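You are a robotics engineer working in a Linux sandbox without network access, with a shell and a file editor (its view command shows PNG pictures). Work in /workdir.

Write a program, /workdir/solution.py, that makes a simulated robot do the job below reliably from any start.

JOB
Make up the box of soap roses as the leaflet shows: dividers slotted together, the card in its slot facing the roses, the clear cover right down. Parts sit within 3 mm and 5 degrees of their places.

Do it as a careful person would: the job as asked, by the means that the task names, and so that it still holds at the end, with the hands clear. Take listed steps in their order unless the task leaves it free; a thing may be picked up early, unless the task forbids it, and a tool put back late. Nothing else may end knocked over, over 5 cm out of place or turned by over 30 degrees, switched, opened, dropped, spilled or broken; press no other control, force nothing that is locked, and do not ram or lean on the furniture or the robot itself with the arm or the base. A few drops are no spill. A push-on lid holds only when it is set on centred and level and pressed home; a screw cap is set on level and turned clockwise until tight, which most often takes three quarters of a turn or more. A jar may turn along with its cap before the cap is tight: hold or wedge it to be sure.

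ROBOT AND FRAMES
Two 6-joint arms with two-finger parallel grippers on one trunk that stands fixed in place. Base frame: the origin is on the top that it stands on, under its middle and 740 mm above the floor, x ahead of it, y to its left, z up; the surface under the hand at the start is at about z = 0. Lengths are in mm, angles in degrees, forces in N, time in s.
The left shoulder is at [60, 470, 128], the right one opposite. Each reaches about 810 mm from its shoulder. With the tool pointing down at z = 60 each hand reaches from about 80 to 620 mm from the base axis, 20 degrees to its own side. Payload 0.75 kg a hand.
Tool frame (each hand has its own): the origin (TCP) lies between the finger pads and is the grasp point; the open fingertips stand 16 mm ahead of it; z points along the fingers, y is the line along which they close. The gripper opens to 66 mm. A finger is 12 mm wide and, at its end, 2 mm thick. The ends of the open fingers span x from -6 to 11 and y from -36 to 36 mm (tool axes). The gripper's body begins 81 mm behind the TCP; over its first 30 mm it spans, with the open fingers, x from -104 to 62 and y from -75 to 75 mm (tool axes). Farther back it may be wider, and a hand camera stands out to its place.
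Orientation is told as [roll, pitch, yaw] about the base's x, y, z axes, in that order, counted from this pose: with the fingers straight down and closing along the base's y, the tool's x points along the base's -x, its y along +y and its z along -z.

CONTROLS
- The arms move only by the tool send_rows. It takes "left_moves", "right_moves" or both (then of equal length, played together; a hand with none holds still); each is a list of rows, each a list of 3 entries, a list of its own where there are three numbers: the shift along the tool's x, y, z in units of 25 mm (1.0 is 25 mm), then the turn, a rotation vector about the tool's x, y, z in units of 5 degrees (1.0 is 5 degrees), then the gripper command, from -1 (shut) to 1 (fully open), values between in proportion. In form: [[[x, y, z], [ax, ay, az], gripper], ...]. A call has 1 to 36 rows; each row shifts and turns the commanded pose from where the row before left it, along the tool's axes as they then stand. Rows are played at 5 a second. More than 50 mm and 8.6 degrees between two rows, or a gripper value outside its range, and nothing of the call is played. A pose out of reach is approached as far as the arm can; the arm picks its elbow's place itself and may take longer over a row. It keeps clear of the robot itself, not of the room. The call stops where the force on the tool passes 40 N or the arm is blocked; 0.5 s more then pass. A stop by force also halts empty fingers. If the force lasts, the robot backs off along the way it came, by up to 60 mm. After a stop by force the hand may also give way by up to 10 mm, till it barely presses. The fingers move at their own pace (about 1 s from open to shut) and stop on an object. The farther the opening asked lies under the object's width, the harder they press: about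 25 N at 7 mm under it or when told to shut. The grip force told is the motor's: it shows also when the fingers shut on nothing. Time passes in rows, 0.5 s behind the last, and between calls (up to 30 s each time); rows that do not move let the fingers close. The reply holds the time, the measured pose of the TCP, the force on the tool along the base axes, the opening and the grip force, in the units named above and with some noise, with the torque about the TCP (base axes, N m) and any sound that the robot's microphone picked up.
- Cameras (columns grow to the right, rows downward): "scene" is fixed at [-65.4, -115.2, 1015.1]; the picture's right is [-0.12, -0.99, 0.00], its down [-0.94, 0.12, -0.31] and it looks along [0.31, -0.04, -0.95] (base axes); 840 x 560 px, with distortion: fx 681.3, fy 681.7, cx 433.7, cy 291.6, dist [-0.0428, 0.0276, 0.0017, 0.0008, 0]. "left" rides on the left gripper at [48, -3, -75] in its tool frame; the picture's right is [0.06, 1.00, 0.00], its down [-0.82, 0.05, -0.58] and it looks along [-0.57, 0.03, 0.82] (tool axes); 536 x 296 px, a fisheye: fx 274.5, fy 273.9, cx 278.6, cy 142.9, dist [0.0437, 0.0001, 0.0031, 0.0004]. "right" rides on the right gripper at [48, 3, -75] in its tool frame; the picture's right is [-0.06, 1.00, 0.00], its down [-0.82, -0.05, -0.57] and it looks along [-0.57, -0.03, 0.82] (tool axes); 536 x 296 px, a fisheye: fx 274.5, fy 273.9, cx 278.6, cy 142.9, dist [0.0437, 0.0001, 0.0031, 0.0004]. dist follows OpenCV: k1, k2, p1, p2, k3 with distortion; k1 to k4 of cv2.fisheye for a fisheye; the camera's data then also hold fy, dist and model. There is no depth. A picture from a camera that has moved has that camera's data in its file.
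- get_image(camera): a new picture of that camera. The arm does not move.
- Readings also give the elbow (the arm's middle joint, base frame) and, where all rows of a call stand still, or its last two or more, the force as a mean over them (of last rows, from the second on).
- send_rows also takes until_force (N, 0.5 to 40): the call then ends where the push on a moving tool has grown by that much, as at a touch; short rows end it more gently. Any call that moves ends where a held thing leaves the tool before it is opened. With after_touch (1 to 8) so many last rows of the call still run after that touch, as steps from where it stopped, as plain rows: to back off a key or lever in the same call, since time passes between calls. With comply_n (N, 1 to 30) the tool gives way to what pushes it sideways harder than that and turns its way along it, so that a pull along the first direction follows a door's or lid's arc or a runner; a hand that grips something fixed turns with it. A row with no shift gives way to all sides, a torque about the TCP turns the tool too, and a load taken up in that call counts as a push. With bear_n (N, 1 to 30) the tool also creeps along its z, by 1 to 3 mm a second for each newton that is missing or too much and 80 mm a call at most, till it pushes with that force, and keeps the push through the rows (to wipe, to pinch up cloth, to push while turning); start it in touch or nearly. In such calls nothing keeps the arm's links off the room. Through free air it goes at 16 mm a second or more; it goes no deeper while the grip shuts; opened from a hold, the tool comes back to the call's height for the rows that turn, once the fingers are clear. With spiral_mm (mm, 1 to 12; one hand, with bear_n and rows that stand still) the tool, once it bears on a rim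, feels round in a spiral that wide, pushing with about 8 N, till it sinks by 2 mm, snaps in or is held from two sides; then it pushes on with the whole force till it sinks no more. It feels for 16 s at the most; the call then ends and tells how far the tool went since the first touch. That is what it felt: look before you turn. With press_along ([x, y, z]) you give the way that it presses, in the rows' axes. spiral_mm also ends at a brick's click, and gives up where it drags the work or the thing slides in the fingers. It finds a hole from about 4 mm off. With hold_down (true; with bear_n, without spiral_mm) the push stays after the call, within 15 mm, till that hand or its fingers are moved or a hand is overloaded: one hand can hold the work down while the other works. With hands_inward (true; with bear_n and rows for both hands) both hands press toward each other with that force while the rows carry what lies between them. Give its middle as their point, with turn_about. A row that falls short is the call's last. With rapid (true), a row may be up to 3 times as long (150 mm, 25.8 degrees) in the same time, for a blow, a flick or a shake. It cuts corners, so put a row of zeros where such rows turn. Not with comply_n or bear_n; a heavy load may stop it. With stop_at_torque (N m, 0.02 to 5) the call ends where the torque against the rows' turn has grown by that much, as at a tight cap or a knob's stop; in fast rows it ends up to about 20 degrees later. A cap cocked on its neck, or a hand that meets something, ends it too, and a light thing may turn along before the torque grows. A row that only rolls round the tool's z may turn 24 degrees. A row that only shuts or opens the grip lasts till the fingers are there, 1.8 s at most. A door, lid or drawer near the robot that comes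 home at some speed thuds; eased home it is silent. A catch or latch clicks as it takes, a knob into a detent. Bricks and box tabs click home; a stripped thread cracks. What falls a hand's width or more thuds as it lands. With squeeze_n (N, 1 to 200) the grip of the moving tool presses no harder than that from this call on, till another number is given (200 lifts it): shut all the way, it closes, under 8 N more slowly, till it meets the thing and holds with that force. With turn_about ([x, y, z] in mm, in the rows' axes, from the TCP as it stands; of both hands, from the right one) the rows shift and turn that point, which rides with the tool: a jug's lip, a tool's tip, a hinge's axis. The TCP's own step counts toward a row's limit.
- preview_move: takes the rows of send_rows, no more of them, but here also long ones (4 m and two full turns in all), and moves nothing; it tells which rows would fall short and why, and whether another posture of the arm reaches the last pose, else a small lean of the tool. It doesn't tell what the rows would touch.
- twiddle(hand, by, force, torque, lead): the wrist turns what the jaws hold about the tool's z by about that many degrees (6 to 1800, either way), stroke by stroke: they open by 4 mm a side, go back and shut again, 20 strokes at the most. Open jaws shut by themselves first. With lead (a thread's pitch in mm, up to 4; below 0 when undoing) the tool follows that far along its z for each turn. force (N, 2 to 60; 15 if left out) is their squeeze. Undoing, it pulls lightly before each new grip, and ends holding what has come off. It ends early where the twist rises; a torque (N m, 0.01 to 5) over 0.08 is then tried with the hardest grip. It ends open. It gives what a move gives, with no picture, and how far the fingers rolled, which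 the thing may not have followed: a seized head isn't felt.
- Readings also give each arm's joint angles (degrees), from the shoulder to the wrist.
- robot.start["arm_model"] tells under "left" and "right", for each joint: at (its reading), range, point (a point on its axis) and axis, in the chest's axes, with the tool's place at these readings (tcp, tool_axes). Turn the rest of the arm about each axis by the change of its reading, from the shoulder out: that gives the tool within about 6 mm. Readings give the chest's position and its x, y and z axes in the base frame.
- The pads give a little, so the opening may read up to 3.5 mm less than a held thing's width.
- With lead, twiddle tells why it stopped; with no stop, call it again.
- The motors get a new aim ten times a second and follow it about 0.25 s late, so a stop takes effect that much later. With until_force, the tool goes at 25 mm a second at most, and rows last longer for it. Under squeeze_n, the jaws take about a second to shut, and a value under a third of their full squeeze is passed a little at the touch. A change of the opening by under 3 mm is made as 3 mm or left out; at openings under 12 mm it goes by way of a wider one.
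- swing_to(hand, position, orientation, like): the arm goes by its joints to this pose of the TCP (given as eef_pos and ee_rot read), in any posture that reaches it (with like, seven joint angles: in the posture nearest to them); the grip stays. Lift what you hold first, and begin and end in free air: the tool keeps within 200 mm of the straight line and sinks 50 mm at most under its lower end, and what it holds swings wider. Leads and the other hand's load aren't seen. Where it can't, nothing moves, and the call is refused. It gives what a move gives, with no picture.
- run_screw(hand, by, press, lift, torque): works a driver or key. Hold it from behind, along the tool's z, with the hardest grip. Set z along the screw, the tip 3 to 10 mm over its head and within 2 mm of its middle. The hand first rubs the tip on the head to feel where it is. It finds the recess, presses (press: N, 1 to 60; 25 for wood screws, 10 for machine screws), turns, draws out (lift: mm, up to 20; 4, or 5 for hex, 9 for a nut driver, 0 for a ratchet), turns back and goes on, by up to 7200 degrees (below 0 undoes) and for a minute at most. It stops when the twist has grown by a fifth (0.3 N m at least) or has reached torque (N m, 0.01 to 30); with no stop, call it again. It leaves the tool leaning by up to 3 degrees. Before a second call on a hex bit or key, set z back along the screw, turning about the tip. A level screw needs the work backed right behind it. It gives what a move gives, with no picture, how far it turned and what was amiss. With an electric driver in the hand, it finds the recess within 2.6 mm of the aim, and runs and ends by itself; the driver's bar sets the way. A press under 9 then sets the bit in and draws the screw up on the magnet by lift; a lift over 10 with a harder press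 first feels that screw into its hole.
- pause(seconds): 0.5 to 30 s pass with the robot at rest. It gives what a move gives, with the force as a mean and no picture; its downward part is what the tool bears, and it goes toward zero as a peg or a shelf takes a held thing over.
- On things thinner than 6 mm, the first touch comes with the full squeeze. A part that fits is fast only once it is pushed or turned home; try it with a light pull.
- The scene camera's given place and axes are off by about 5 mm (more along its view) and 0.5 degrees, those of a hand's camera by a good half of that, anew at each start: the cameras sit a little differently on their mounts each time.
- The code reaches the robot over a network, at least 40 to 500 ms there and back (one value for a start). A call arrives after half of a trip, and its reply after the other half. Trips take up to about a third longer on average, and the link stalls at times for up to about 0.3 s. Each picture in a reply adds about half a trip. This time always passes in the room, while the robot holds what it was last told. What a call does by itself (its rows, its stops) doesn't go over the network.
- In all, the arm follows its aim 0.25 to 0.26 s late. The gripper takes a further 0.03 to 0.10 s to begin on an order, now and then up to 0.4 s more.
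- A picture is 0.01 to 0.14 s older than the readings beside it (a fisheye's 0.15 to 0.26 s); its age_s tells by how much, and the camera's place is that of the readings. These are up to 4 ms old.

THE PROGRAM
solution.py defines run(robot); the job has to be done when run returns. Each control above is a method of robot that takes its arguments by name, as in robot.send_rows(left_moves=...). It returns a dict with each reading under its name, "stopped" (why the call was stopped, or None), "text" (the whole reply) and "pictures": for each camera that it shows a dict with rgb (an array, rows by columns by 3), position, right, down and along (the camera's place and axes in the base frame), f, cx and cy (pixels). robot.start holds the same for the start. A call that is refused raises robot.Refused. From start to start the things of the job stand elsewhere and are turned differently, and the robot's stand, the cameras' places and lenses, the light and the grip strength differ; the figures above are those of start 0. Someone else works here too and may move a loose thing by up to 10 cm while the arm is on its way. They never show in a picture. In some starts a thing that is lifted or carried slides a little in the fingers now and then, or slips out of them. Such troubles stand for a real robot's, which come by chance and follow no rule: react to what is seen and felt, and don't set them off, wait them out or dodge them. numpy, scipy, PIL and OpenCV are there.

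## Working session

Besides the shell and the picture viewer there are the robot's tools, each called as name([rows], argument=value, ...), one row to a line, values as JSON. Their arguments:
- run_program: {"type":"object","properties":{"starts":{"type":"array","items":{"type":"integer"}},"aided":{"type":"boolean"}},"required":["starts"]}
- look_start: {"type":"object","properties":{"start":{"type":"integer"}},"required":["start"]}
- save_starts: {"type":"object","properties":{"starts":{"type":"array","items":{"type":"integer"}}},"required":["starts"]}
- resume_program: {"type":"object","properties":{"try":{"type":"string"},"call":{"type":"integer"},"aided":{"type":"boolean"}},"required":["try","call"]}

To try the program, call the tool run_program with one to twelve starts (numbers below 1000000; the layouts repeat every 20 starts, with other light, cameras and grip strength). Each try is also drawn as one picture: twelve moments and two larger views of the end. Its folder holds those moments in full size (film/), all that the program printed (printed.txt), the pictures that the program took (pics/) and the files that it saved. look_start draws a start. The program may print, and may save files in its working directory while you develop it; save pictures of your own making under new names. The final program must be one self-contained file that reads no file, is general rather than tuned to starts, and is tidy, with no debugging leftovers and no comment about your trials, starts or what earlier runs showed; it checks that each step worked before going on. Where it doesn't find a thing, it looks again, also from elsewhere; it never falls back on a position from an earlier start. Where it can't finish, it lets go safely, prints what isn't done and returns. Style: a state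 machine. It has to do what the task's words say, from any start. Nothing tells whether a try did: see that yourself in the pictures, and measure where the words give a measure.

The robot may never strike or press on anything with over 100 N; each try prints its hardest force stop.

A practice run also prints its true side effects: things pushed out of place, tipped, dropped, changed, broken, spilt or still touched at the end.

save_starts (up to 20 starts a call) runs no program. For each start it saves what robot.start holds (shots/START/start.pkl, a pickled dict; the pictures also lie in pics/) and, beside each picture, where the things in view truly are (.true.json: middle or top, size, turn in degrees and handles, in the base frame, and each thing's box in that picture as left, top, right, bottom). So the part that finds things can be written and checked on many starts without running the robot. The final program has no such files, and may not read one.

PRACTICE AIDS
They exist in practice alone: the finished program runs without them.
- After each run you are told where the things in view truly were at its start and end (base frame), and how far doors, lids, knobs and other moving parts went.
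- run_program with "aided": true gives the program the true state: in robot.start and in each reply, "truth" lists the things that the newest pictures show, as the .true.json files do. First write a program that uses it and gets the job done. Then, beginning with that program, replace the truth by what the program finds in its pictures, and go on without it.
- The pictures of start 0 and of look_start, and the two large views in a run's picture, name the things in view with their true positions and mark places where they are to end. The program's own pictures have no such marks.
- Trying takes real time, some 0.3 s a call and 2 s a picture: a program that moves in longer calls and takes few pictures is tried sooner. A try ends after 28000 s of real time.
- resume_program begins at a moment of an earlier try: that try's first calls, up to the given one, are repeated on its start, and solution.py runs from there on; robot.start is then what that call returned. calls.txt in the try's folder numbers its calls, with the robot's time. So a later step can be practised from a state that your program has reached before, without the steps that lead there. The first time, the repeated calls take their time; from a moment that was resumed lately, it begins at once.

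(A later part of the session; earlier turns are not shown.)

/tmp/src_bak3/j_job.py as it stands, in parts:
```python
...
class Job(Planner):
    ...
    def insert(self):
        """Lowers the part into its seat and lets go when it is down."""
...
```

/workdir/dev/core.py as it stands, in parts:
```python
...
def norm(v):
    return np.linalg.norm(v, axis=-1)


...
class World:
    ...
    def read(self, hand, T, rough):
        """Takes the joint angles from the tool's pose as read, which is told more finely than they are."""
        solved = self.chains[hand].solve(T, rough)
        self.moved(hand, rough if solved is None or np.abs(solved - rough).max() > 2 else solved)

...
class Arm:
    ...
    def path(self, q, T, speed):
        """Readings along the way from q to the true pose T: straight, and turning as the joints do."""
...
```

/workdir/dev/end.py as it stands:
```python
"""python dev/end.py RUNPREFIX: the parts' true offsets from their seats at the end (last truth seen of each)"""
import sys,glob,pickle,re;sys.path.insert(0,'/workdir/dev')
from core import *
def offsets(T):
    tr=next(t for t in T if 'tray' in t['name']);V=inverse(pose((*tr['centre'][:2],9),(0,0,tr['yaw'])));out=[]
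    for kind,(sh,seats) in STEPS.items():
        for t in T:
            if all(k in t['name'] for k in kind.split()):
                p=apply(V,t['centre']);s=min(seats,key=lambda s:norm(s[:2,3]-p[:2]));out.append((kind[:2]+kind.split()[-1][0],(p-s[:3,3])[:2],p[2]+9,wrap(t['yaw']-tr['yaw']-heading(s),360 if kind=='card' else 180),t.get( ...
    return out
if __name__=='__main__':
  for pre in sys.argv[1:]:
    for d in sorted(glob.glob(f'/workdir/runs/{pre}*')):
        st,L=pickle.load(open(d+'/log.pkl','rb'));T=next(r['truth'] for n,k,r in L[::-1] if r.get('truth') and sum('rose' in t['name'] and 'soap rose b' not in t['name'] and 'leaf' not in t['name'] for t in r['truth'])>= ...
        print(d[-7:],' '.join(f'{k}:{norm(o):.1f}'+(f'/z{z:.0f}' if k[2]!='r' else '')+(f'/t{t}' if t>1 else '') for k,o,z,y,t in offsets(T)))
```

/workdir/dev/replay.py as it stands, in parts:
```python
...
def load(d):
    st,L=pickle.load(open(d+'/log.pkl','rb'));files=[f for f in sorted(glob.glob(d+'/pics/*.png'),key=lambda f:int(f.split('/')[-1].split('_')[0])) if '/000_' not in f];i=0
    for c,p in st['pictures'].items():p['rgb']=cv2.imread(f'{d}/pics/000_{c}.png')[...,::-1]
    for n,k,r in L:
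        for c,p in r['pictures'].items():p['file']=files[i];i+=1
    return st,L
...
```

```bash
cd /workdir && cat src/a_geometry.py src/i_plan.py
```

```text
"""Makes up the box of soap roses: dividers, card, roses and cover, in the leaflet's order.

The arms' readings are off by degrees, so every hand-camera picture is fitted to edge models of
the fingers and the parts. One Kalman filter holds the arms' errors and the parts' poses.
Lengths are in mm and angles in degrees; a pose is a 4 x 4 matrix.
"""
import collections
import contextlib
import copy
import itertools
from dataclasses import dataclass

import cv2
import numpy as np
from scipy.ndimage import map_coordinates

HANDS = ("left", "right")
OTHER = {"left": "right", "right": "left"}


class Trouble(Exception):
    """A step did not work out as planned."""


class OutOfReach(Trouble):
    """An arm cannot get to where it is wanted."""


class Lost(Trouble):
    """A thing is not where it should be."""

    def __init__(self, name):
        super().__init__(f"the {name} is not where it should be")
        self.name = name


# ---------------------------------------------------------------- poses

def pose(shift=(0, 0, 0), turn=(0, 0, 0)):
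    T = np.eye(4)
    T[:3, :3] = cv2.Rodrigues(np.radians(np.array(turn, float)))[0]
    T[:3, 3] = shift
    return T


def pose6(v):
    return pose(v[:3], v[3:6])


def turn(x=0.0, y=0.0, z=0.0):
    return pose(turn=(0, 0, z)) @ pose(turn=(0, y, 0)) @ pose(turn=(x, 0, 0))


def inverse(T):
    U = np.eye(4)
    U[:3, :3] = T[:3, :3].T
    U[:3, 3] = -T[:3, :3].T @ T[:3, 3]
    return U


def apply(T, points):
    return np.asarray(points, float) @ T[:3, :3].T + T[:3, 3]


def rotation_vector(R):
    v = np.array([R[2, 1] - R[1, 2], R[0, 2] - R[2, 0], R[1, 0] - R[0, 1]]) / 2
    sine, cosine = np.linalg.norm(v), (R[0, 0] + R[1, 1] + R[2, 2] - 1) / 2
    if cosine < -0.99:
        return np.degrees(cv2.Rodrigues(np.ascontiguousarray(R[:3, :3]))[0].ravel())
    return np.degrees(v * np.arctan2(sine, cosine) / max(sine, 1e-12))


def twist(T):
    return np.r_[T[:3, 3], rotation_vector(T)]


def difference(A, B):
    """The shift and the turn, along the base axes, that take pose B to pose A."""
    return np.r_[A[:3, 3] - B[:3, 3], rotation_vector(A[:3, :3] @ B[:3, :3].T)]


def between(A, B, share):
    d = difference(B, A) * share
    T = pose(turn=d[3:]) @ A
    T[:3, 3] = A[:3, 3] + d[:3]
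    return T


def raised(T, height):
    return pose((0, 0, height)) @ T


def heading(T):
    return np.degrees(np.arctan2(T[1, 0], T[0, 0]))


def wrap(angle, period=360.0):
    return (angle + period / 2) % period - period / 2


def unit(v):
    return v / np.maximum(np.linalg.norm(v, axis=-1, keepdims=True), 1e-12)


def norm(v):
    return np.linalg.norm(v, axis=-1)


def lattice(*axes):
    return np.stack(np.meshgrid(*axes, indexing="ij"), -1).reshape(-1, len(axes)).astype(float)


def circle(radius, z, count=12):
    angles = np.arange(count) * 2 * np.pi / count
    return np.c_[radius * np.cos(angles), radius * np.sin(angles), np.full(count, z)]


DOWN = np.diag([-1.0, 1.0, -1.0, 1.0])


def tool_pose(position, yaw=0.0, lean=0.0):
    """The tool pointing down, its camera looking towards yaw, leant so that it points ahead."""
    return pose(position) @ turn(y=-lean, z=yaw) @ DOWN


def read_pose(reply, hand):
    return pose(reply[hand + "_eef_pos"]) @ turn(*reply[hand + "_ee_rot"]) @ DOWN


def frame_of(origin, axes):
    u, _, v = np.linalg.svd(np.transpose(axes))
    T = pose(origin)
    T[:3, :3] = u @ v
    return T


def camera_pose(data):
    return frame_of(data["position"], [data["right"], data["down"], data["along"]])


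class Chain:
    """An arm's six joints as the robot describes them."""
    JOINTS = [0, 1, 3, 4, 5, 6]

    def __init__(self, start, hand):
        model = start["arm_model"][hand]
        chest = frame_of(start["chest position"], start["chest axes"])
        self.zero = np.array(model["at"])[self.JOINTS]
        self.limits = np.array(model["range"])[self.JOINTS]
        self.points = apply(chest, np.array(model["point"])[self.JOINTS])
        self.axes = unit(np.array(model["axis"])[self.JOINTS] @ chest[:3, :3].T)
        self.tool = chest @ frame_of(model["tcp"], model["tool_axes"])
        self.shoulder = self.points[1]
        self.mount = inverse(read_pose(start, hand)) @ camera_pose(start["pictures"][hand])

    def frames(self, q):
        """The tool's pose, and each joint's axis and a point on it."""
        T, axes, points = np.eye(4), np.empty((6, 3)), np.empty((6, 3))
        for j, angle in enumerate(q - self.zero):
            axes[j] = T[:3, :3] @ self.axes[j]
            points[j] = T[:3, :3] @ self.points[j] + T[:3, 3]
            step = pose(turn=self.axes[j] * angle)
            step[:3, 3] = self.points[j] - step[:3, :3] @ self.points[j]
            T = T @ step
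        return T @ self.tool, axes, points

    def forward(self, q):
        return self.frames(q)[0]

    def jacobian(self, q):
        T, axes, points = self.frames(q)
        return T, np.r_[np.radians(np.cross(axes, T[:3, 3] - points)).T, axes.T]

    def solve(self, T, q):
        """The joint angles near q that give the pose T, or None."""
        q = np.array(q, float)
        for _ in range(25):
            now, J = self.jacobian(q)
            error = difference(T, now)
            if np.abs(error).max() < 2e-3:
                return q
            step = np.linalg.solve(J.T @ J + 1e-4 * np.eye(6), J.T @ error)
            q += step * min(1.0, 20 / np.abs(step).max())
        return None

    def reach(self, T):
        """The joint angles that give the pose T with the elbow up, or None."""
        q = self.zero.copy()
        for j, vector in ((0, lambda U: U[:3, 3] - self.shoulder), (5, lambda U: U[:3, 0])):
            now, axes, _ = self.frames(q)
            a, b = (np.cross(axes[j], vector(U)) for U in (now, T))
            q[j] += np.degrees(np.arctan2(np.cross(a, b) @ axes[j], a @ b))
        q = self.solve(T, q)
        return None if q is None else wrap(q)

    def leverage(self, q):
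        """The hand's lever about each joint, in units of the forearm's length."""
        T, axes, points = self.frames(q)
        arms = apply(T, (0, 0, -90)) - points
        return (arms[:, 0] * axes[:, 1] - arms[:, 1] * axes[:, 0]) / 300


# ---------------------------------------------------------------- choosing hands and grips

def pinch(along, height, lean):
    """The tool's pose on a part, with the fingertips at that place."""
    return tool_pose((along, 0, height), 0, lean) @ pose(-FINGER_TIP)


def plate_grips(height, offsets, facings=(0,)):
    """Grips on a plate's top edge; those towards its ends keep higher, over the clips in which it stands."""
    return [(abs(along) / 35 + (along > 0) * 0.5 + (lean / 25) ** 2,
             turn(z=facing) @ pinch(along, height + (abs(along) > 20) * (1.5 + lean / 20), lean))
            for along, lean, facing in itertools.product(offsets, (0, 10, 20, 30), facings)]


def middle_grips(height):
    return [((lean / 16) ** 2, pinch(0, height, lean)) for lean in (0, 12, 24)]


@dataclass
class Handling:
    grips: list         # (cost, the tool's pose on the part)
    spins: tuple        # the turns that leave the part looking the same
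    width: float        # between the pads
    approach: float     # the opening before it is gripped
    release: float      # the opening that lets it go
    entry: float        # how high above its seat it first meets the box
    squeeze: float = 200

    def holds(self, opening):
        """Whether shut jaws with this opening have the part between them."""
        return 0.7 * self.width - 0.9 < opening < 1.2 * self.width + 3


ROSE = Handling(middle_grips(22), tuple(range(0, 360, 15)), 46, 58, 52, 28, 5)
HANDLING = {
    "long divider": Handling(plate_grips(15.5, (0, -15, -46)), (0, 180), 2, 22, 12, 25.5),
    "short divider": Handling(plate_grips(15.5, (-17, -28, -40, 17)), (0, 180), 2, 22, 12, 28),
    "card": Handling(plate_grips(43, (0,), (0, 180)), (0,), 1, 22, 10, 25.5),
    "pink rose": ROSE,
    "purple rose": ROSE,
    "cover": Handling(middle_grips(COVER_TOP + 3), (0, 180), 14, 40, 30, 26),
}
HOVER = 40.0
DETOUR = 3.5    # the cost of passing a part from one hand to the other


@dataclass
class Task:
    name: str
    seat: np.ndarray
    hand: str
    grip: np.ndarray
    direct: bool                # else it is passed to the other hand
    end: np.ndarray = None      # the seat, turned the way in which the part goes in


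class Planner(Lookout):
    """Works out which hand takes which part to which seat, and with what grip."""

    def stance(self, arm, gap, T, handling, grip, opening):
        """The handiest way to hold a part that stands at T: its cost, and the spin that it takes."""
        options = []
        for spin in handling.spins if norm((T[:3, 3] - arm.chain.shoulder)[:2]) < 760 else ():
            tool = T @ turn(z=spin) @ grip
            cost = self.strain(arm, raised(tool, HOVER))
            if cost < np.inf and (room := gap(tool, opening)) > 0.5:
                options.append((cost + max(0, 7 - room) ** 2 / 7, turn(z=spin)))
        return min(options, key=lambda option: option[0], default=(np.inf, None))

    def costs(self, hand, T, handling, opening, skip):
        arm = self.arms[hand]
        gap = self.gauge(arm, [*skip, *HANDS], load=False)
        return np.array([self.stance(arm, gap, T, handling, grip, opening)[0] for _, grip in handling.grips])

    def standing(self, name):
        """A part's pose as it is to be gripped: a plate that leans in its clips counts as upright."""
        T = self.world.pose(name)
        if name == "cover":
            return T
        return pose(apply(T, (0, 0, 4)) - (0, 0, 4), (0, 0, heading(T)))

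    def approach(self, name):
        """The opening with which the hand comes to a part; there is less room in the tray."""
        handling = HANDLING[KIND[name]]
        return handling.release if self.world.holders[name] == "tray" else handling.approach

    def plan(self, names, seats):
        """The first task of the best pairing of like parts with seats."""
        handling, tray = HANDLING[KIND[names[0]]], self.world.pose("tray")
        own = np.array([cost + self.unrest * self.dice.random() for cost, _ in handling.grips])
        picks = {(hand, name): own + self.costs(hand, self.standing(name), handling, self.approach(name), [name])
                 for hand in HANDS for name in names}
        places = {(hand, i): self.costs(hand, tray @ seat, handling, handling.release, names)
                  for hand in HANDS for i, seat in enumerate(seats)}

        def best(name, i):
            options = []
            for hand, direct in itertools.product(HANDS, (True, False)):
                rest = places[hand, i] if direct else (own + places[OTHER[hand], i]).min() + DETOUR
                total = picks[hand, name] + rest
                if direct or handling is ROSE:
                    options.append((total.min(), Task(name, seats[i], hand, handling.grips[total.argmin()][1], direct)))
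            return min(options, key=lambda option: option[0])

        pairings = ([best(name, i) for i, name in enumerate(order)] for order in itertools.permutations(names))
        pairing = min(pairings, key=lambda tasks: sum(min(cost, 30) for cost, _ in tasks))
        cost, task = min(pairing, key=lambda option: option[0])
        say("plan", cost, task.name, task.seat[:2, 3], task.hand, twist(task.grip @ pose(FINGER_TIP) @ DOWN), task.direct)  #D
        if cost == np.inf:
            raise OutOfReach(f"no hand can bring the {task.name} to its seat")
        return task

    def free_places(self, name):
        """Points of the board, and the room that there is round each for a part."""
        grid = apply(self.board, lattice(np.arange(-300, 301, 10), np.arange(-220, 11, 10), [8]))
        solids = [(self.world.pose(other), SHAPES[other]) for other in self.world.anchors if other != name]
        room = np.min([shape.distance(apply(inverse(T), grid)) for T, shape in solids + self.clips], 0)
        return grid - (0, 0, 8), room

    def relay_place(self, task):
        """A free place on the board at which both hands can hold a rose."""
        arm = self.arms[task.hand]
        grid, room = self.free_places(task.name)
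        reach = np.max([norm((grid - self.arms[hand].chain.shoulder)[:, :2]) for hand in HANDS], 0)
        penalty = np.maximum(0, reach - 530) + 3 * np.maximum(0, 50 - room) + 1e3 * (room < 33)
        gap = self.gauge(arm, load=False)
        for point in grid[np.argsort(penalty)[:min(20, (penalty < 1e3).sum())]]:
            T = pose(point)
            cost, spin = self.stance(arm, gap, T, ROSE, task.grip, ROSE.approach)
            if cost + self.costs(OTHER[task.hand], T, ROSE, ROSE.approach, [task.name]).min() < 6:
                return T @ spin
        raise OutOfReach("there is no free place to pass a rose on")
```

```bash
cd /workdir && for s in 66 75 82 90; do echo == $s; grep -E 'review|misfit' runs/022_start$s/debug.txt | tail -16 | cut -c1-200; done; cat dev/rec.py
```

```text
== 66
[394] misfit purple rose 3 1.71
[422] misfit purple rose 1 0.57
[422] == review
[426] review pink rose 1 [-61.9  29.1  31. ] 0.0 r-0.0 p-0.0 true [-62.5  28.9  31. ] -32 t0 tray [ 305.9 -167.6  -90.4]
[426] misfit pink rose 1 1.06
[426] review pink rose 2 [62.2 28.8 31. ] 0.0 r-0.0 p-0.0 true [62.5 30.1 31. ] -48 t0 tray [ 305.8 -167.6  -90.4]
[426] misfit pink rose 2 0.81
[426] review pink rose 3 [ -0.1 -33.8  31. ] 0.0 r-0.0 p-0.0 true [ -0.4 -33.   31. ] -28 t0 tray [ 305.8 -167.6  -90.4]
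[426] misfit pink rose 3 1.23
[426] review purple rose 1 [ 0.6 29.1 31. ] 0.0 r-0.0 p-0.0 true [ 0.5 29.  30. ] -45 t0 tray [ 305.8 -167.6  -90.4]
[426] misfit purple rose 1 0.59
[426] review purple rose 2 [ 62.4 -34.1  31. ] 0.0 r0.0 p0.0 true [ 62.6 -32.9  30. ] 79 t0 tray [ 305.9 -167.5  -90.3]
[426] misfit purple rose 2 1.03
[426] review purple rose 3 [-64.2 -33.6  31. ] 0.0 r-0.0 p-0.0 true [-63.4 -33.1  30. ] 25 t0 tray [ 305.9 -167.4  -90.3]
[426] misfit purple rose 3 1.83
[462] misfit cover 0.73
== 75
[506] misfit purple rose 3 0.29
[535] misfit pink rose 1 1.62
[535] == review
[539] review pink rose 1 [  1.1 -36.3  31. ] 0.0 r-0.0 p-0.0 true [  1.1 -36.   31. ] 58 t0 tray [ 225.3 -132.5 -147.4]
[539] misfit pink rose 1 1.66
[539] review pink rose 2 [-63.4  27.1  31. ] 0.0 r0.0 p0.0 true [-63.8  28.1  31. ] 47 t0 tray [ 225.3 -132.5 -147.4]
[539] misfit pink rose 2 1.95
[539] review pink rose 3 [62.6 29.8 31. ] 0.0 r0.0 p0.0 true [62.1 29.6 31. ] 60 t0 tray [ 225.3 -132.5 -147.3]
[539] misfit pink rose 3 0.92
[539] review purple rose 1 [ 0.3 29.4 31. ] 0.0 r0.0 p0.0 true [-0.3 29.7 30. ] -53 t0 tray [ 225.3 -132.5 -147.3]
[539] misfit purple rose 1 0.5
[539] review purple rose 2 [-63.  -35.3  31. ] 0.0 r0.0 p0.0 true [-63.1 -34.9  30. ] -74 t0 tray [ 225.3 -132.5 -147.3]
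[539] misfit purple rose 2 0.25
[539] review purple rose 3 [ 62.7 -34.4  31. ] 0.0 r0.0 p0.0 true [ 62.3 -34.2  30. ] -60 t0 tray [ 225.4 -132.5 -147.3]
[539] misfit purple rose 3 0.65
[578] misfit cover 0.6
== 82
[365] misfit purple rose 1 1.21
[397] misfit purple rose 2 1.06
[397] == review
[402] review pink rose 1 [-62.9  27.3  31. ] 0.0 r-0.0 p-0.0 true [-62.6  27.7  31. ] 57 t0 tray [ 260.1 -130.8 -103.3]
[402] misfit pink rose 1 1.7
[402] review pink rose 2 [61.7 28.  31. ] 0.0 r0.0 p0.0 true [62.1 27.9 31. ] -43 t0 tray [ 260.2 -130.7 -103.3]
[402] misfit pink rose 2 1.59
[402] review pink rose 3 [ -1.3 -34.6  31. ] 0.0 r-0.0 p-0.0 true [ -1.7 -34.4  31. ] 63 t0 tray [ 260.2 -130.7 -103.3]
[402] misfit pink rose 3 1.35
[402] review purple rose 1 [ 62.8 -35.8  31. ] 0.0 r-0.0 p-0.0 true [ 62.6 -35.9  30. ] 24 t0 tray [ 260.2 -130.7 -103.3]
[402] misfit purple rose 1 0.86
[402] review purple rose 2 [-1.3 29.4 31. ] 0.0 r-0.0 p-0.0 true [-1.2 29.6 30. ] -73 t0 tray [ 260.3 -130.7 -103.3]
[402] misfit purple rose 2 1.35
[402] review purple rose 3 [-63.1 -35.5  31. ] 0.0 r-0.0 p-0.0 true [-63.6 -34.4  30. ] 30 t0 tray [ 260.2 -130.7 -103.3]
[402] misfit purple rose 3 0.52
[445] misfit cover 0.9
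== 90
[532] misfit pink rose 2 0.85
[558] misfit purple rose 2 0.65
[558] == review
[562] review pink rose 1 [  1.3 -35.5  31. ] 0.0 r-0.0 p-0.0 true [  1.6 -35.4  31. ] 1 t0 tray [ 273.9 -126.9  -18.6]
[562] misfit pink rose 1 1.38
[562] review pink rose 2 [-63.4  29.3  31. ] 0.0 r-0.0 p-0.0 true [-62.9  29.1  31. ] 58 t0 tray [ 273.9 -126.8  -18.6]
[562] misfit pink rose 2 0.53
[562] review pink rose 3 [62.5 29.9 31. ] 0.0 r0.0 p-0.0 true [62.6 30.  31. ] -28 t0 tray [ 273.9 -126.8  -18.6]
[562] misfit pink rose 3 1.07
[562] review purple rose 1 [-0.4 30.3 31. ] 0.0 r0.0 p-0.0 true [ 0.  30.7 30. ] -71 t0 tray [ 273.9 -126.7  -18.6]
[562] misfit purple rose 1 1.39
[562] review purple rose 2 [-62.4 -35.   31. ] 0.0 r-0.0 p-0.0 true [-62.  -35.1  30. ] 17 t0 tray [ 274.  -126.7  -18.6]
[562] misfit purple rose 2 0.64
[562] review purple rose 3 [ 61.8 -33.6  31. ] 0.0 r0.0 p-0.0 true [ 62.3 -33.5  30. ] -63 t0 tray [ 273.9 -126.7  -18.5]
[562] misfit purple rose 3 1.85
[604] misfit cover 1.07
import pickle,traceback,os,time
T0=time.time()
np.set_printoptions(precision=2,suppress=True,linewidth=200)
REC=None
def say(*a,show=None):
    if REC is None:return
    if show and REC.replay:REC.robot.show(len(REC.log),*show)
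    if show:REC.snaps.append(('post',len(REC.log),state(show[0],False),[tag(show[1])],show[2][0],None))
    if a!=('',):print(f'[{len(REC.log)}]',*[round(float(v),2) if isinstance(v,(float,np.floating)) else v for v in a],file=REC.out,flush=True)
def state(w,full):return dict(x=w.x.copy(),P=w.P.astype('f4') if full else None,joints=dict(w.joints),anchors=dict(w.anchors),holders=dict(w.holders),fixtures=set(w.fixtures))
def tag(p):return (getattr(p,'call',0),p.hand,p.joints,p.opening)
plain_confirm,plain_picture=Lookout.confirm,Arm.picture
def confirm(s,pictures,name,slack=None,guess=None):
    before=state(s.world,True);r=plain_confirm(s,pictures,name,slack,guess)
    if r is not True:REC.snaps.append(('pre',len(REC.log),before,[tag(p) for p in pictures],name,slack))
    return r
def picture(s):
    p=plain_picture(s);p.call=len(REC.log);return p
Lookout.confirm,Arm.picture=confirm,picture
def truth(*names):
    T=REC.last.get('truth') or []
    return [(t['name'][:9],t['centre'],t['yaw'],t['tilt']) for t in T if any(n in t['name'] for n in names)]
def in_tray(*names):
    T=REC.last.get('truth') or [];tr=[t for t in T if t['name']=='gift tray']
    if not tr:return None
    U=inverse(pose((*tr[0]['centre'][:2],9),(0,0,tr[0]['yaw'])))
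    return [(t['name'][:9],apply(U,t['centre']).round(1).tolist(),float(wrap(t['yaw']-tr[0]['yaw'])),t['tilt']) for t in T if any(n in t['name'] for n in names) and norm(apply(U,t['centre'])[:2])<130]
def off_truth(name,T):
    key=KIND[name].split()[0];C=[t for t in REC.start.get('truth') or [] if key in t['name']]
    return np.round(min((T[:2,3]-t['centre'][:2] for t in C),key=norm)) if C else ''
def report(label,w,name):
    if REC is None:return
    U=inverse(w.pose('tray'))@w.pose(name);c=apply(U,(0,0,{'cover':43.5,'card':29}.get(name,14 if 'div' in name else 20.5)));key=KIND[name].split()[0]
    T=REC.last.get('truth') or [];tr=[t for t in T if t['name']=='gift tray']
    if tr:REC.tray=tr[0]
    out=''
    if getattr(REC,'tray',None):
        V=inverse(pose((*REC.tray['centre'][:2],9),(0,0,REC.tray['yaw'])));C=[t for t in T if key in t['name']]
        if C:t=min(C,key=lambda t:norm(apply(V,t['centre'])-c));out=f"true {apply(V,t['centre']).round(1)} {wrap(t['yaw']-REC.tray['yaw'],180):.0f} t{t['tilt']}"
    say(label,name,c.round(1),f'{wrap(heading(U),180):.1f} r{np.degrees(U[2,1]):.1f} p{-np.degrees(U[2,0]):.1f}',out,'tray',twist(w.pose('tray'))[[0,1,5]].round(1))
class Recorder:
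    def __init__(s,robot):
        global REC
        REC=s;s.robot=robot;s.start=robot.start;s.Refused=robot.Refused;s.log=[];s.snaps=[];s.last=robot.start
        s.replay=type(robot).__name__=='Replay';s.out=None if s.replay else open('debug.txt','w')
    def __getattr__(s,name):
        def call(**kw):
            t=time.time();r=getattr(s.robot,name)(**kw);r['real']=time.time()-t;s.log.append((name,kw,r));s.last=r
            if r.get('stopped'):say('   STOP',r['stopped'])
            for line in r.get('text','').split('\n'):
                if 'sound' in line or 'hear' in line:say('   ',line[:200])
            return r
        return call
    def save(s):
        def slim(r):
            r=dict(r);r['pictures']={c:{k:v for k,v in p.items() if k!='rgb'} for c,p in (r.get('pictures') or {}).items()};return r
        if not s.replay:pickle.dump((slim(s.start),[(n,k,slim(r)) for n,k,r in s.log]),open('log.pkl','wb'));pickle.dump(s.snaps,open('snaps.pkl','wb'))
real_run=run
def run(robot):
    robot=Recorder(robot)
    try: real_run(robot)
    except Exception:
        if robot.replay:raise
        say(traceback.format_exc());print(traceback.format_exc()[-300:])
    finally: say('real',time.time()-T0,'cpu',time.process_time());robot.save()
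```

```bash
cd /workdir && cat > dev/t45.py <<'EOF'
"""truth of tray and roses through the cover's going on"""
import sys,glob,pickle;sys.path.insert(0,'/workdir/dev')
from core import *
from end import offsets
for d in sorted(glob.glob(f'/workdir/runs/{sys.argv[1]}*')):
    st,L=pickle.load(open(d+'/log.pkl','rb'));last=None
    for i,(n,k,r) in enumerate(L):
        T=r.get('truth')
        if not T or i<len(L)-int(sys.argv[2]):continue
        tr=[t for t in T if 'tray' in t['name']]
        if not tr:continue
        o=offsets(T);s=str(tr[0]['centre'])+str(tr[0]['yaw'])+' '+' '.join(f'{k}{v.round(1)}' for k,v,z,y,t in o if k[2]=='r' or k=='coc' or k=='cac')
        if s!=last:print(i+1,n,s)
        last=s
EOF
python dev/t45.py 022_start66 50; python dev/t45.py 022_start75 50; tail -45 runs/022_start66/debug.txt | cut -c1-200
```

```text
416 send_rows [303.0, -168.0, 27.0]-90.0 cac[1. 0.] pir[ 0. -1.] pir[2. 0.] pir[0. 1.] pur[0. 0.] pur[ 1. -1.] pur[-1.  2.] coc[229. -42.]
417 send_rows [303.0, -168.0, 27.0]-90.0 cac[1. 0.] pir[ 0. -1.] pir[2. 0.] pir[0. 1.] pur[0. 0.] pur[2. 0.] pur[-1.  2.] coc[229. -42.]
418 send_rows [303.0, -169.0, 27.0]-90.0 cac[0. 2.] pir[-1.  0.] pir[1. 1.] pir[-1.  2.] pur[-1.  1.] pur[1. 0.] pur[-2.  3.] coc[228. -42.]
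419 send_rows [303.0, -169.0, 27.0]-91.0 cac[-1.2  2. ] pir[-0.5  1.1] pir[ 0.5 -0.1] pir[-0.4  2. ] pur[-0.4  2.1] pur[0.5 0. ] pur[-0.4  1.9] coc[228.7 -38. ]
435 send_rows [303.0, -169.0, 27.0]-91.0 cac[-1.2  2. ] pir[-0.5  1.1] pir[ 0.5 -0.1] pir[-0.4  2. ] pur[-0.4  2.1] pur[0.5 0. ] pur[-0.4  1.9] coc[228.7 -37. ]
436 send_rows [303.0, -169.0, 27.0]-91.0 cac[-1.2  2. ] pir[-0.5  1.1] pir[ 0.5 -0.1] pir[-0.4  2. ] pur[-0.4  2.1] pur[0.5 0. ] pur[-0.4  1.9] coc[228.7 -38. ]
438 send_rows [303.0, -169.0, 27.0]-91.0 cac[-1.2  2. ] pir[-0.5  1.1] pir[ 0.5 -0.1] pir[-0.4  2. ] pur[-0.4  2.1] pur[0.5 0. ] pur[-0.4  1.9] coc[ 63.2 -12.9]
439 send_rows [303.0, -169.0, 27.0]-91.0 cac[-1.2  2. ] pir[-0.5  1.1] pir[ 0.5 -0.1] pir[-0.4  2. ] pur[-0.4  2.1] pur[0.5 0. ] pur[-0.4  1.9] coc[-0.  2.]
440 send_rows [303.0, -169.0, 27.0]-91.0 cac[-1.2  2. ] pir[-0.5  1.1] pir[ 0.5 -0.1] pir[-0.4  2. ] pur[-0.4  2.1] pur[0.5 0. ] pur[-0.4  1.9] coc[-0.  1.]
446 send_rows [303.0, -169.0, 27.0]-91.0 cac[-1.2  2. ] pir[-0.5  1.1] pir[ 0.5 -0.1] pir[-0.4  2. ] pur[-0.4  2.1] pur[0.5 0. ] pur[-0.4  1.9] coc[-0.  2.]
447 send_rows [303.0, -169.0, 27.0]-91.0 cac[-1.2  2. ] pir[-0.5  1.1] pir[ 0.5 -0.1] pir[-0.4  2. ] pur[-0.4  2.1] pur[0.5 0. ] pur[-0.4  1.9] coc[-0.  1.]
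452 send_rows [303.0, -169.0, 27.0]-91.0 cac[-1.2  2. ] pir[-0.5  1.1] pir[ 0.5 -0.1] pir[-0.4  2. ] pur[-0.4  2.1] pur[0.5 0. ] pur[-0.4  1.9] coc[1. 1.]
454 send_rows [303.0, -169.0, 27.0]-90.0 cac[0. 2.] pir[0. 0.] pir[1. 1.] pir[-1.  2.] pur[-1.  1.] pur[1. 0.] pur[-1.  3.] coc[0. 1.]
457 send_rows [303.0, -169.0, 27.0]-90.0 cac[0. 2.] pir[0. 0.] pir[1. 1.] pir[-1.  2.] pur[-1.  1.] pur[1. 0.] pur[-2.  3.] coc[0. 1.]
532 send_rows [224.0, -135.0, 27.0]-148.0 cac[-1.6 -0.5] pir[-0.8 -0.9] pir[ 1.1 -1. ] pir[-0.9  0.6] pur[-0.3  0.7] pur[-0.1  0.1] pur[-0.7  0.8] coc[ 61.5 211.6]
549 send_rows [224.0, -135.0, 27.0]-148.0 cac[-1.6 -0.5] pir[-0.8 -0.9] pir[ 1.1 -1. ] pir[-0.9  0.6] pur[-0.3  0.7] pur[-0.1  0.1] pur[-0.7  0.8] coc[ 60.9 210.7]
550 send_rows [224.0, -135.0, 27.0]-148.0 cac[-1.6 -0.5] pir[-0.8 -0.9] pir[ 1.1 -1. ] pir[-0.9  0.6] pur[-0.3  0.7] pur[-0.1  0.1] pur[-0.7  0.8] coc[ 63.2 210.5]
552 send_rows [224.0, -135.0, 27.0]-148.0 cac[-1.6 -0.5] pir[-0.8 -0.9] pir[ 1.1 -1. ] pir[-0.9  0.6] pur[-0.3  0.7] pur[-0.1  0.1] pur[-0.7  0.8] coc[-1.2  1.9]
553 send_rows [224.0, -135.0, 27.0]-148.0 cac[-1.6 -0.5] pir[-0.8 -0.9] pir[ 1.1 -1. ] pir[-0.9  0.6] pur[-0.3  0.7] pur[-0.1  0.1] pur[-0.7  0.8] coc[-0.6  2.8]
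557 send_rows [224.0, -135.0, 27.0]-148.0 cac[-1.6 -0.5] pir[-0.8 -0.9] pir[ 1.1 -1. ] pir[-0.9  0.6] pur[-0.3  0.7] pur[-0.1  0.1] pur[-0.7  0.8] coc[-0.8  0.5]
558 send_rows [224.0, -135.0, 27.0]-148.0 cac[-1.6 -0.5] pir[-0.8 -0.9] pir[ 1.1 -1. ] pir[-0.9  0.6] pur[-0.3  0.7] pur[-0.1  0.1] pur[-0.7  0.8] coc[-0.  0.]
561 send_rows [224.0, -135.0, 27.0]-148.0 cac[-1.6 -0.5] pir[-0.8 -0.9] pir[ 1.1 -1. ] pir[-0.9  0.6] pur[-0.3  0.7] pur[-0.1  0.1] pur[-0.7  0.8] coc[0.5 0.8]
562 send_rows [224.0, -135.0, 27.0]-148.0 cac[-1.6 -0.5] pir[-0.8 -0.9] pir[ 1.1 -1. ] pir[-0.9  0.6] pur[-0.3  0.7] pur[-0.1  0.1] pur[-0.7  0.8] coc[1.4 0.3]
563 send_rows [224.0, -135.0, 27.0]-148.0 cac[-1.6 -0.5] pir[-0.8 -0.9] pir[ 1.1 -1. ] pir[-0.9  0.6] pur[-0.3  0.7] pur[-0.1  0.1] pur[-0.7  0.8] coc[-0.  0.]
564 send_rows [224.0, -135.0, 28.0]-148.0 cac[-0.7 -1. ] pir[ 0.  -1.4] pir[ 1.1 -1. ] pir[-0.  0.] pur[0.5 0.1] pur[ 0.8 -0.4] pur[0.2 0.2] coc[-0.8  0.5]
565 send_rows [223.0, -135.0, 31.0]-148.0 cac[ 0.1 -1.6] pir[ 0.  -1.4] pir[ 1.9 -1.6] pir[-0.  0.] pur[0.5 0.1] pur[ 1.6 -0.9] pur[0.2 0.2] coc[-0.8  0.5]
566 send_rows [224.0, -135.0, 27.0]-148.0 cac[-0.5  1.2] pir[-1.7 -0.4] pir[ 1.9 -1.6] pir[-0.4  1.4] pur[0.5 0.1] pur[ 2.5 -1.5] pur[-1.   2.1] coc[-0.  0.]
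568 send_rows [224.0, -135.0, 27.0]-148.0 cac[-0.5  1.2] pir[-1.7 -0.4] pir[ 1.9 -1.6] pir[-0.4  1.4] pur[0.5 0.1] pur[ 2.5 -1.5] pur[-1.   2.1] coc[-0.8  0.5]
569 send_rows [224.0, -135.0, 27.0]-148.0 cac[-0.5  1.2] pir[-1.7 -0.4] pir[ 1.9 -1.6] pir[-0.4  1.4] pur[0.5 0.1] pur[ 2.5 -1.5] pur[-1.   2.1] coc[0.5 0.8]
570 send_rows [224.0, -135.0, 27.0]-148.0 cac[-0.5  1.2] pir[-1.7 -0.4] pir[ 1.9 -1.6] pir[-0.4  1.4] pur[0.5 0.1] pur[ 2.5 -1.5] pur[-1.   2.1] coc[-0.  0.]
[426] confirm purple rose 3 True 82/83 41/42 41/41
[426] review purple rose 3 [-64.2 -33.6  31. ] 0.0 r-0.0 p-0.0 true [-63.4 -33.1  30. ] 25 t0 tray [ 305.9 -167.4  -90.3]
[426] misfit purple rose 3 1.83
[426] == choose
[426] plan 0.0 cover [0. 0.] right [ 0.   0.  71.8  0.   0.   0. ] True
[426] == pick
[428] confirm cover True 101/108 14/19 86/88
[431] confirm cover True 45/47 5/6 40/41
[431] before grip cover [227.9 -41.9  42.6] 9.5 r-0.2 p0.3 true [228.7 -38.   43. ] 10 t0 tray [ 306.1 -167.4  -90.3]
[433] down 9 [1.7 0.6 0.4]
[434] down 0 [-0.1  0.7 -1.1]
[434] at grip [-0.14  0.71 -1.15 -0.05  0.06 -0.09]
[435] shut 13.6 [ 0.    0.82 -1.35 -0.04 -0.04  0.21]
[437] confirm cover True 42/42 5/5 37/37
[437] lifted cover [227.1 -41.8  66.7] 9.8 r0.0 p0.2 true [228.7 -38.   68. ] 10 t0 tray [ 306.1 -167.4  -90.3]
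[437] == carry
[442] confirm tray True 114/155 28/39 86/116
[442] confirm cover True 189/192 54/55 135/137
[442] sight cover [ -0.3  -0.1 132.7] 0.0 r0.3 p-0.6 true [ -0.   1. 133.] 0 t1 tray [ 306.2 -167.4  -90.5]
[442] == line_up
[445] confirm tray True 117/140 27/33 90/107
[445] confirm cover True 185/190 54/57 131/133
[445] sight cover [-0.1  0.3 88. ] -0.4 r-0.1 p-0.1 true [-0.  1. 88.] 0 t0 tray [ 306.4 -167.3  -90.5]
[446] down 29 [0.9 0.4 0.3]
[447] == slide_in
[448] down 24.0 [-0.1 -0.4  0.8]
[449] down 19.0 [ 0.2 -0.   0.3]
[450] down 14.0 [ 0.  -0.1  0.2]
[451] confirm tray True 72/93 21/26 51/67
[451] confirm cover True 136/143 44/48 92/95
[451] sight cover [-0.2 -0.1 67.3] -0.1 r0.1 p0.2 true [-0.  1. 68.] 1 t0 tray [ 306.6 -167.2  -90.4]
[452] down 9.0 [-0.1 -0.3  0.1]
[453] down 4.0 [-0.3 -0.3 -0.4]
[454] down -1 [-0.2  0.   0.1]
[456] confirm tray True 86/115 24/33 62/82
[456] confirm cover True 152/154 45/46 107/108
[456] sight cover [-0.4 -0.1 53. ] 0.4 r0.2 p0.1 true [ 0.  1. 53.] 0 t0 tray [ 306.4 -167.2  -90.5]
[459] == check
[462] confirm tray True 111/145 42/49 69/96
[462] confirm cover True 175/179 48/50 127/128
[462] sight cover [ 0.   0.3 53. ] 0.2 r0.5 p-0.1 true [ 0.  1. 53.] 0 t0 tray [ 306.3 -167.1  -90.5]
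[462] misfit cover 0.73
[462] == choose
[462] == finish
[465] real 1508.19 cpu 68.96
```

```bash
cd /workdir && tail -42 runs/022_start75/debug.txt | cut -c1-200; python - <<'EOF'
import pickle
st,L=pickle.load(open('/workdir/runs/022_start75/log.pkl','rb'))
for i in range(557,572):
    n,k,r=L[i]
    T=r.get('truth') or []
    print(i+1,n,[(t['name'][:6],t['centre'],t['yaw'],t['tilt']) for t in T if 'tray' in t['name'] or 'cover' in t['name']], r['right_eef_pos'],r['right_force'],r['left_eef_pos'])
EOF
```

```text
[539] == choose
[539] plan 0.0 cover [0. 0.] right [ 0.   0.  71.8  0.   0.   0. ] True
[539] == pick
[541] confirm cover True 128/133 42/45 86/88
[543] confirm cover True 51/53 5/6 45/47
[543] before grip cover [ 63.3 210.8  43.2] -31.3 r-0.1 p0.1 true [ 61.5 211.6  43. ] -31 t0 tray [ 225.5 -132.5 -147.3]
[547] down 9 [-0.6  0.7  0.5]
[548] down 0 [-0.2  1.4  1. ]
[548] at grip [-0.19  1.4   0.95  0.11  0.08  0.41]
[549] shut 13.5 [-0.17  0.77  0.64 -0.08 -0.02  0.01]
[551] confirm cover True 42/42 5/5 37/37
[551] lifted cover [ 64.6 210.3  66.1] -31.3 r-0.0 p0.4 true [ 63.2 210.5  66. ] -31 t0 tray [ 225.5 -132.5 -147.3]
[551] == carry
[556] confirm tray True 119/145 38/45 82/100
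[556] confirm cover True 74/82 48/52 27/30
[556] sight cover [ -0.2   2.6 131.6] -0.3 r-0.9 p-0.3 true [ -0.6   2.8 132. ] 0 t1 tray [ 226.3 -133.3 -147.4]
[556] == line_up
[560] confirm tray True 94/132 30/37 64/95
[560] confirm cover True 158/164 53/55 105/109
[560] sight cover [ 0.5 -0.7 88.1] -0.1 r-0.1 p0.1 true [-0.  0. 88.] 0 t0 tray [ 226.5 -133.6 -147.4]
[561] down 29 [-0.7  0.1  0.4]
[563] == slide_in
[564] down 24.0 [0.5 0.  0.7]
[565] down 19.0 [-0.3 -0.   1.2]
[566] down 14.0 [-0.1  0.1  1. ]
[567] confirm tray True 70/88 25/31 44/57
[567] confirm cover True 149/155 51/55 98/100
[567] sight cover [ 0.4  0.2 68.3] -0.5 r0.1 p0.8 true [-0.  0. 69.] 0 t1 tray [ 226.1 -133.7 -147. ]
[568] down 9.0 [ 0.8 -0.1  0.1]
[569] down 4.0 [-0.3 -0.7  0.7]
[570] down -1 [0.3 0.2 0.9]
[572] confirm tray True 75/103 26/35 48/68
[572] confirm cover True 168/175 53/57 115/117
[572] sight cover [-0.4  0.2 53.7] 0.4 r-0.2 p-0.1 true [-0.  0. 54.] 1 t0 tray [ 226.1 -134.  -147.1]
[575] == check
[578] confirm tray True 85/123 26/45 59/78
[578] confirm cover True 134/137 44/45 90/92
[578] sight cover [-0.3  0.2 53.2] 0.2 r-0.5 p0.1 true [-0.  0. 53.] 1 t0 tray [ 225.9 -134.1 -147.1]
[578] misfit cover 0.6
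[578] == choose
[578] == finish
[581] real 1642.7 cpu 86.77
558 send_rows [('gift t', [224.0, -135.0, 27.0], -148.0, 0), ('clear ', [224.0, -135.0, 97.0], 32.0, 0)] [227.8, -134.3, 143.6] [-1.5, -2.2, 0.2] [244.8, 63.0, 161.3]Traceback (most recent call last):
  File "<stdin>", line 6, in <module>
KeyError: 'right_eef_pos'
```

```bash
cd /workdir && cat > dev/t46.py <<'EOF'
"""times at which the tray is lifted or tilted in aided runs"""
import sys,glob,pickle,re
for pre in sys.argv[1:]:
  for d in sorted(glob.glob(f'/workdir/runs/{pre}*')):
    try: st,L=pickle.load(open(d+'/log.pkl','rb'))
    except Exception: continue
    lines=open(d+'/debug.txt').read().split('\n')
    out=[]
    for i,(n,k,r) in enumerate(L):
        T=r.get('truth') or []
        tr=[t for t in T if 'tray' in t['name']]
        if tr and (tr[0]['centre'][2]>27.5 or tr[0]['tilt']>0):
            part=[l for l in lines if ' plan ' in l and int(l[1:l.index(']')])<=i][-1].split()[3]
            out.append(f"{i+1}:{part}:z{tr[0]['centre'][2]:.0f}t{tr[0]['tilt']}")
    if out:print(d[-11:],len(L),' '.join(out[:14]))
EOF
python dev/t46.py 019 020 021 022; python - <<'EOF'
import pickle
st,L=pickle.load(open('/workdir/runs/022_start75/log.pkl','rb'))
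for i in range(557,572):
    n,k,r=L[i]
    T=r.get('truth') or []
    print(i+1,n,[(t['name'][:6],t['centre'],t['yaw'],t['tilt']) for t in T if 'tray' in t['name'] or 'cover' in t['name'] or 'card' in t['name']], r.get('right_eef_pos'))
EOF
```

```text
020_start41 513 478:cover:z30t3 479:cover:z31t4 480:cover:z31t4
021_start61 563 547:cover:z28t1
022_start75 581 564:cover:z28t1 565:cover:z31t4
558 send_rows [('gift t', [224.0, -135.0, 27.0], -148.0, 0), ('messag', [259.0, -188.0, 48.0], -148.0, 4), ('clear ', [224.0, -135.0, 97.0], 32.0, 0)] [227.8, -134.3, 143.6]
559 get_image [('gift t', [224.0, -135.0, 27.0], -148.0, 0), ('messag', [259.0, -188.0, 48.0], -148.0, 4), ('clear ', [224.0, -135.0, 97.0], 32.0, 0)] None
560 get_image [('gift t', [224.0, -135.0, 27.0], -148.0, 0), ('messag', [259.0, -188.0, 48.0], -148.0, 4), ('clear ', [224.0, -135.0, 97.0], 32.0, 0)] None
561 send_rows [('gift t', [224.0, -135.0, 27.0], -148.0, 0), ('messag', [259.0, -188.0, 48.0], -148.0, 4), ('clear ', [224.0, -136.0, 92.0], 32.0, 0)] [227.7, -134.9, 138.4]
562 send_rows [('gift t', [224.0, -135.0, 27.0], -148.0, 0), ('messag', [259.0, -188.0, 48.0], -148.0, 4), ('clear ', [223.0, -136.0, 92.0], 32.0, 0)] [227.7, -135.0, 138.2]
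563 send_rows [('gift t', [224.0, -135.0, 27.0], -148.0, 0), ('messag', [259.0, -188.0, 48.0], -148.0, 4), ('clear ', [224.0, -135.0, 91.0], 32.0, 0)] [228.5, -135.0, 137.5]
564 send_rows [('gift t', [224.0, -135.0, 28.0], -148.0, 1), ('messag', [258.0, -188.0, 50.0], -148.0, 5), ('clear ', [225.0, -135.0, 87.0], 32.0, 0)] [228.9, -135.1, 133.7]
565 send_rows [('gift t', [223.0, -135.0, 31.0], -148.0, 4), ('messag', [256.0, -188.0, 54.0], -148.0, 7), ('clear ', [224.0, -135.0, 83.0], 32.0, 1)] [228.1, -135.1, 129.2]
566 send_rows [('gift t', [224.0, -135.0, 27.0], -148.0, 0), ('messag', [259.0, -190.0, 48.0], -148.0, 0), ('clear ', [224.0, -135.0, 78.0], 32.0, 1)] [228.3, -135.0, 124.0]
567 get_image [('gift t', [224.0, -135.0, 27.0], -148.0, 0), ('messag', [259.0, -190.0, 48.0], -148.0, 0), ('clear ', [224.0, -135.0, 78.0], 32.0, 1)] None
568 send_rows [('gift t', [224.0, -135.0, 27.0], -148.0, 0), ('messag', [259.0, -190.0, 48.0], -148.0, 0), ('clear ', [225.0, -135.0, 72.0], 32.0, 0)] [228.8, -135.0, 118.3]
569 send_rows [('gift t', [224.0, -135.0, 27.0], -148.0, 0), ('messag', [259.0, -190.0, 48.0], -148.0, 0), ('clear ', [224.0, -136.0, 68.0], 33.0, 0)] [227.6, -135.6, 113.9]
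570 send_rows [('gift t', [224.0, -135.0, 27.0], -148.0, 0), ('messag', [259.0, -190.0, 48.0], -148.0, 0), ('clear ', [224.0, -135.0, 63.0], 33.0, 0)] [228.2, -134.7, 109.1]
571 get_image [('gift t', [224.0, -135.0, 27.0], -148.0, 0), ('messag', [259.0, -190.0, 48.0], -148.0, 0), ('clear ', [224.0, -135.0, 63.0], 33.0, 0)] None
572 get_image [('gift t', [224.0, -135.0, 27.0], -148.0, 0), ('messag', [259.0, -190.0, 48.0], -148.0, 0), ('clear ', [224.0, -135.0, 63.0], 33.0, 0)] None
```

```bash
cd /workdir && cat > dev/t47.py <<'EOF'
import sys,glob,pickle;sys.path.insert(0,'/workdir/dev')
from core import *
from end import offsets
d=glob.glob(f'/workdir/runs/{sys.argv[1]}*')[0];st,L=pickle.load(open(d+'/log.pkl','rb'))
lines=open(d+'/debug.txt').read().split('\n')
for i in range(int(sys.argv[2])-1,min(len(L),int(sys.argv[3]))):
    n,k,r=L[i];T=r.get('truth') or []
    tr=[t for t in T if 'tray' in t['name']]
    if n=='send_rows' and tr:
        o=offsets(T)
        print(i+1,tr[0]['centre'],tr[0]['yaw'],'t',tr[0]['tilt'],' '.join(f'{k}{v.round(1)}z{z:.0f}y{y:.0f}t{t}' for k,v,z,y,t in o if k in('coc','cac')),'roses',' '.join(f'{norm(v):.1f}' for k,v,z,y,t in o if k[2]=='r'))
    for l in lines:
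        if l.startswith(f'[{i+1}]') and any(w in l for w in ('sight','down','!!')):print('      ',l[:150])
EOF
python dev/t47.py 020_start41 472 484; python dev/t47.py 021_start61 541 551;  python dev/t47.py 022_start64 450 464
```

```text
472 [268.0, -122.0, 27.0] 40.0 t 0 cac[-0.6 -0.9]z48y0t0 coc[-1.2 -2.9]z97y2t1 roses 1.2 0.8 1.5 1.8 1.0 1.4
473 [268.0, -122.0, 27.0] 40.0 t 0 cac[-0.6 -0.9]z48y0t0 coc[-0.6 -0.8]z96y1t1 roses 1.2 0.8 1.5 1.8 1.0 1.4
       [475] sight cover [-0.  -0.2 87.7] 0.1 r-0.0 p-0.1 true [-0.6 -0.8 87. ] 1 t1 tray [ 267.3 -122.4   39.7]
476 [268.0, -122.0, 27.0] 40.0 t 0 cac[-0.6 -0.9]z48y0t0 coc[-0.6 -0.8]z92y1t1 roses 1.2 0.8 1.5 1.8 1.0 1.4
       [476] down 29 [0.2 0.2 1.2]
477 [268.0, -122.0, 27.0] 40.0 t 0 cac[-0.6 -0.9]z48y0t0 coc[ 0.1 -1.4]z88y1t2 roses 1.2 0.8 1.5 1.8 1.0 1.4
       [477] down 24.0 [0.2 0.2 2. ]
478 [267.0, -122.0, 30.0] 40.0 t 3 cac[-0.8  1.9]z49y1t5 coc[ 0.1 -1.4]z84y1t2 roses 1.2 0.7 0.5 1.0 0.7 0.7
       [478] down 19.0 [-0.1  0.5  2.5]
479 [267.0, -122.0, 31.0] 40.0 t 4 cac[-2.2  1.8]z49y1t5 coc[ 0.1 -1.4]z79y1t3 roses 0.7 1.6 1.0 1.0 0.7 0.8
       [479] down 14.0 [1.2 0.8 3.3]
       [480] !! the cover is not where it should be
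481 [268.0, -121.0, 27.0] 41.0 t 0 cac[-0.2 -0.2]z48y0t0 coc[ 0.8 -0.7]z108y0t3 roses 1.7 1.3 0.6 1.0 1.3 2.0
482 [268.0, -121.0, 27.0] 41.0 t 0 cac[-0.2 -0.2]z48y0t0 coc[ 1.5 -1.3]z112y-1t3 roses 1.7 1.3 0.6 1.0 1.3 2.0
483 [268.0, -121.0, 27.0] 41.0 t 0 cac[-0.2 -0.2]z48y0t0 coc[-0.2  2.8]z141y-1t3 roses 1.7 1.3 0.6 1.0 1.3 2.0
484 [268.0, -121.0, 27.0] 41.0 t 0 cac[-0.2 -0.2]z48y0t0 coc[0.5 3.6]z142y-1t3 roses 1.7 1.3 0.6 1.0 1.3 2.0
       [542] sight cover [  0.8   0.6 132.7] -0.0 r-1.2 p0.5 true [  0.   0. 132.] 0 t1 tray [ 265.7 -128.6   41. ]
543 [269.0, -128.0, 27.0] 41.0 t 0 cac[1.  2.7]z48y0t4 coc[-0.8  0.7]z97y0t0 roses 1.6 1.7 1.4 1.1 1.5 1.8
       [545] sight cover [-0.8 -0.  87.7] -0.1 r-0.3 p-0.3 true [-0.8  0.7 88. ] 0 t0 tray [ 265.8 -128.1   41. ]
546 [269.0, -128.0, 27.0] 41.0 t 0 cac[1.  2.7]z48y0t4 coc[-0.7 -0.8]z91y0t0 roses 1.6 1.7 1.4 1.1 1.5 1.8
       [546] down 29 [-0.2 -0.5 -0.4]
547 [269.0, -128.0, 28.0] 41.0 t 1 cac[1.  2.7]z48y0t5 coc[ 0.8 -0.7]z87y1t0 roses 1.5 0.9 1.4 1.1 1.5 1.8
       [547] down 24.0 [0.9 0.5 1.3]
548 [269.0, -128.0, 27.0] 41.0 t 0 cac[ 1.2 -0.1]z48y0t0 coc[0. 0.]z81y0t0 roses 1.6 0.9 1.4 1.1 1.5 1.8
       [548] down 19.0 [ 0.8 -0.1 -0.7]
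549 [269.0, -128.0, 27.0] 41.0 t 0 cac[ 1.2 -0.1]z48y0t0 coc[ 0.8 -0.7]z75y0t0 roses 1.6 0.9 1.4 1.1 1.5 1.8
       [549] down 14.0 [ 1.   0.4 -0.8]
       [550] sight cover [ 0.8 -0.4 66.2] 0.3 r-0.3 p0.1 true [ 0.8 -0.7 66. ] 0 t0 tray [ 265.9 -128.3   40.9]
551 [269.0, -128.0, 27.0] 41.0 t 0 cac[ 1.2 -0.1]z48y0t0 coc[-0.8  0.7]z70y0t0 roses 0.7 0.9 1.4 1.1 1.5 1.8
       [551] down 9.0 [-0.5  0.4 -1.5]
450 [315.0, -147.0, 27.0] -87.0 t 0 cac[2.5 2. ]z48y0t4 coc[1.1 1.9]z96y-1t0 roses 1.0 0.7 0.8 1.1 0.8 0.7
451 [315.0, -147.0, 27.0] -87.0 t 0 cac[2.5 2. ]z48y0t4 coc[ 1.  -0.1]z96y-1t0 roses 1.0 0.7 0.8 1.1 0.8 0.7
452 [315.0, -147.0, 27.0] -87.0 t 0 cac[2.5 2. ]z48y0t4 coc[-0.9  1.1]z97y0t0 roses 1.0 0.7 0.8 1.1 0.8 0.7
       [454] sight cover [-1.5  0.5 87.3] -0.1 r-0.1 p0.1 true [-0.9  1.1 88. ] 0 t0 tray [ 311.9 -149.9  -88.2]
455 [315.0, -147.0, 27.0] -87.0 t 0 cac[2.5 2. ]z48y0t4 coc[1.1 0.9]z93y0t0 roses 1.0 0.7 0.8 1.1 0.8 0.7
       [455] down 29 [-0.5 -0.5  0.9]
456 [315.0, -147.0, 27.0] -87.0 t 0 cac[2.5 2. ]z48y0t4 coc[1.1 0.9]z92y-1t0 roses 1.0 0.7 0.8 1.1 0.8 0.7
457 [315.0, -147.0, 27.0] -87.0 t 0 cac[2.5 2. ]z48y0t4 coc[0.1 2. ]z88y-1t0 roses 1.0 0.7 0.8 1.1 0.8 0.7
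       [457] down 24.0 [0.4 0.3 1.5]
458 [315.0, -147.0, 27.0] -87.0 t 0 cac[2.5 2. ]z48y0t4 coc[0.2 3. ]z85y-1t1 roses 1.0 0.7 0.8 1.1 0.8 0.7
       [458] down 19.0 [2.2 0.3 3.1]
459 [315.0, -146.0, 27.0] -87.0 t 0 cac[1.5 2. ]z48y0t4 coc[1.2 2.9]z81y0t3 roses 1.8 0.7 0.8 1.1 0.8 0.7
       [459] down 14.0 [ 3.5 -0.4  4.1]
       [460] sight cover [ 1.2  2.9 71.2] -0.2 r-0.4 p2.5 true [ 1.2  2.9 72. ] 0 t3 tray [ 311.8 -148.9  -88.1]
       [460] !! the cover has caught on an edge
461 [315.0, -145.0, 27.0] -87.0 t 0 cac[1.5 2. ]z48y0t4 coc[0.1 1. ]z108y0t3 roses 1.0 0.7 0.8 1.1 0.8 0.7
462 [315.0, -145.0, 27.0] -87.0 t 0 cac[1.5 2. ]z48y0t4 coc[0.1 1. ]z110y0t3 roses 1.0 0.7 0.8 1.1 0.8 0.7
463 [315.0, -145.0, 27.0] -87.0 t 0 cac[1.5 2. ]z48y0t4 coc[ 0.9 -2. ]z142y-1t1 roses 1.0 0.7 0.8 1.1 0.8 0.7
464 [315.0, -145.0, 27.0] -87.0 t 0 cac[1.5 2. ]z48y0t4 coc[-0.1 -1. ]z142y-1t1 roses 1.0 0.7 0.8 1.1 0.8 0.7
```

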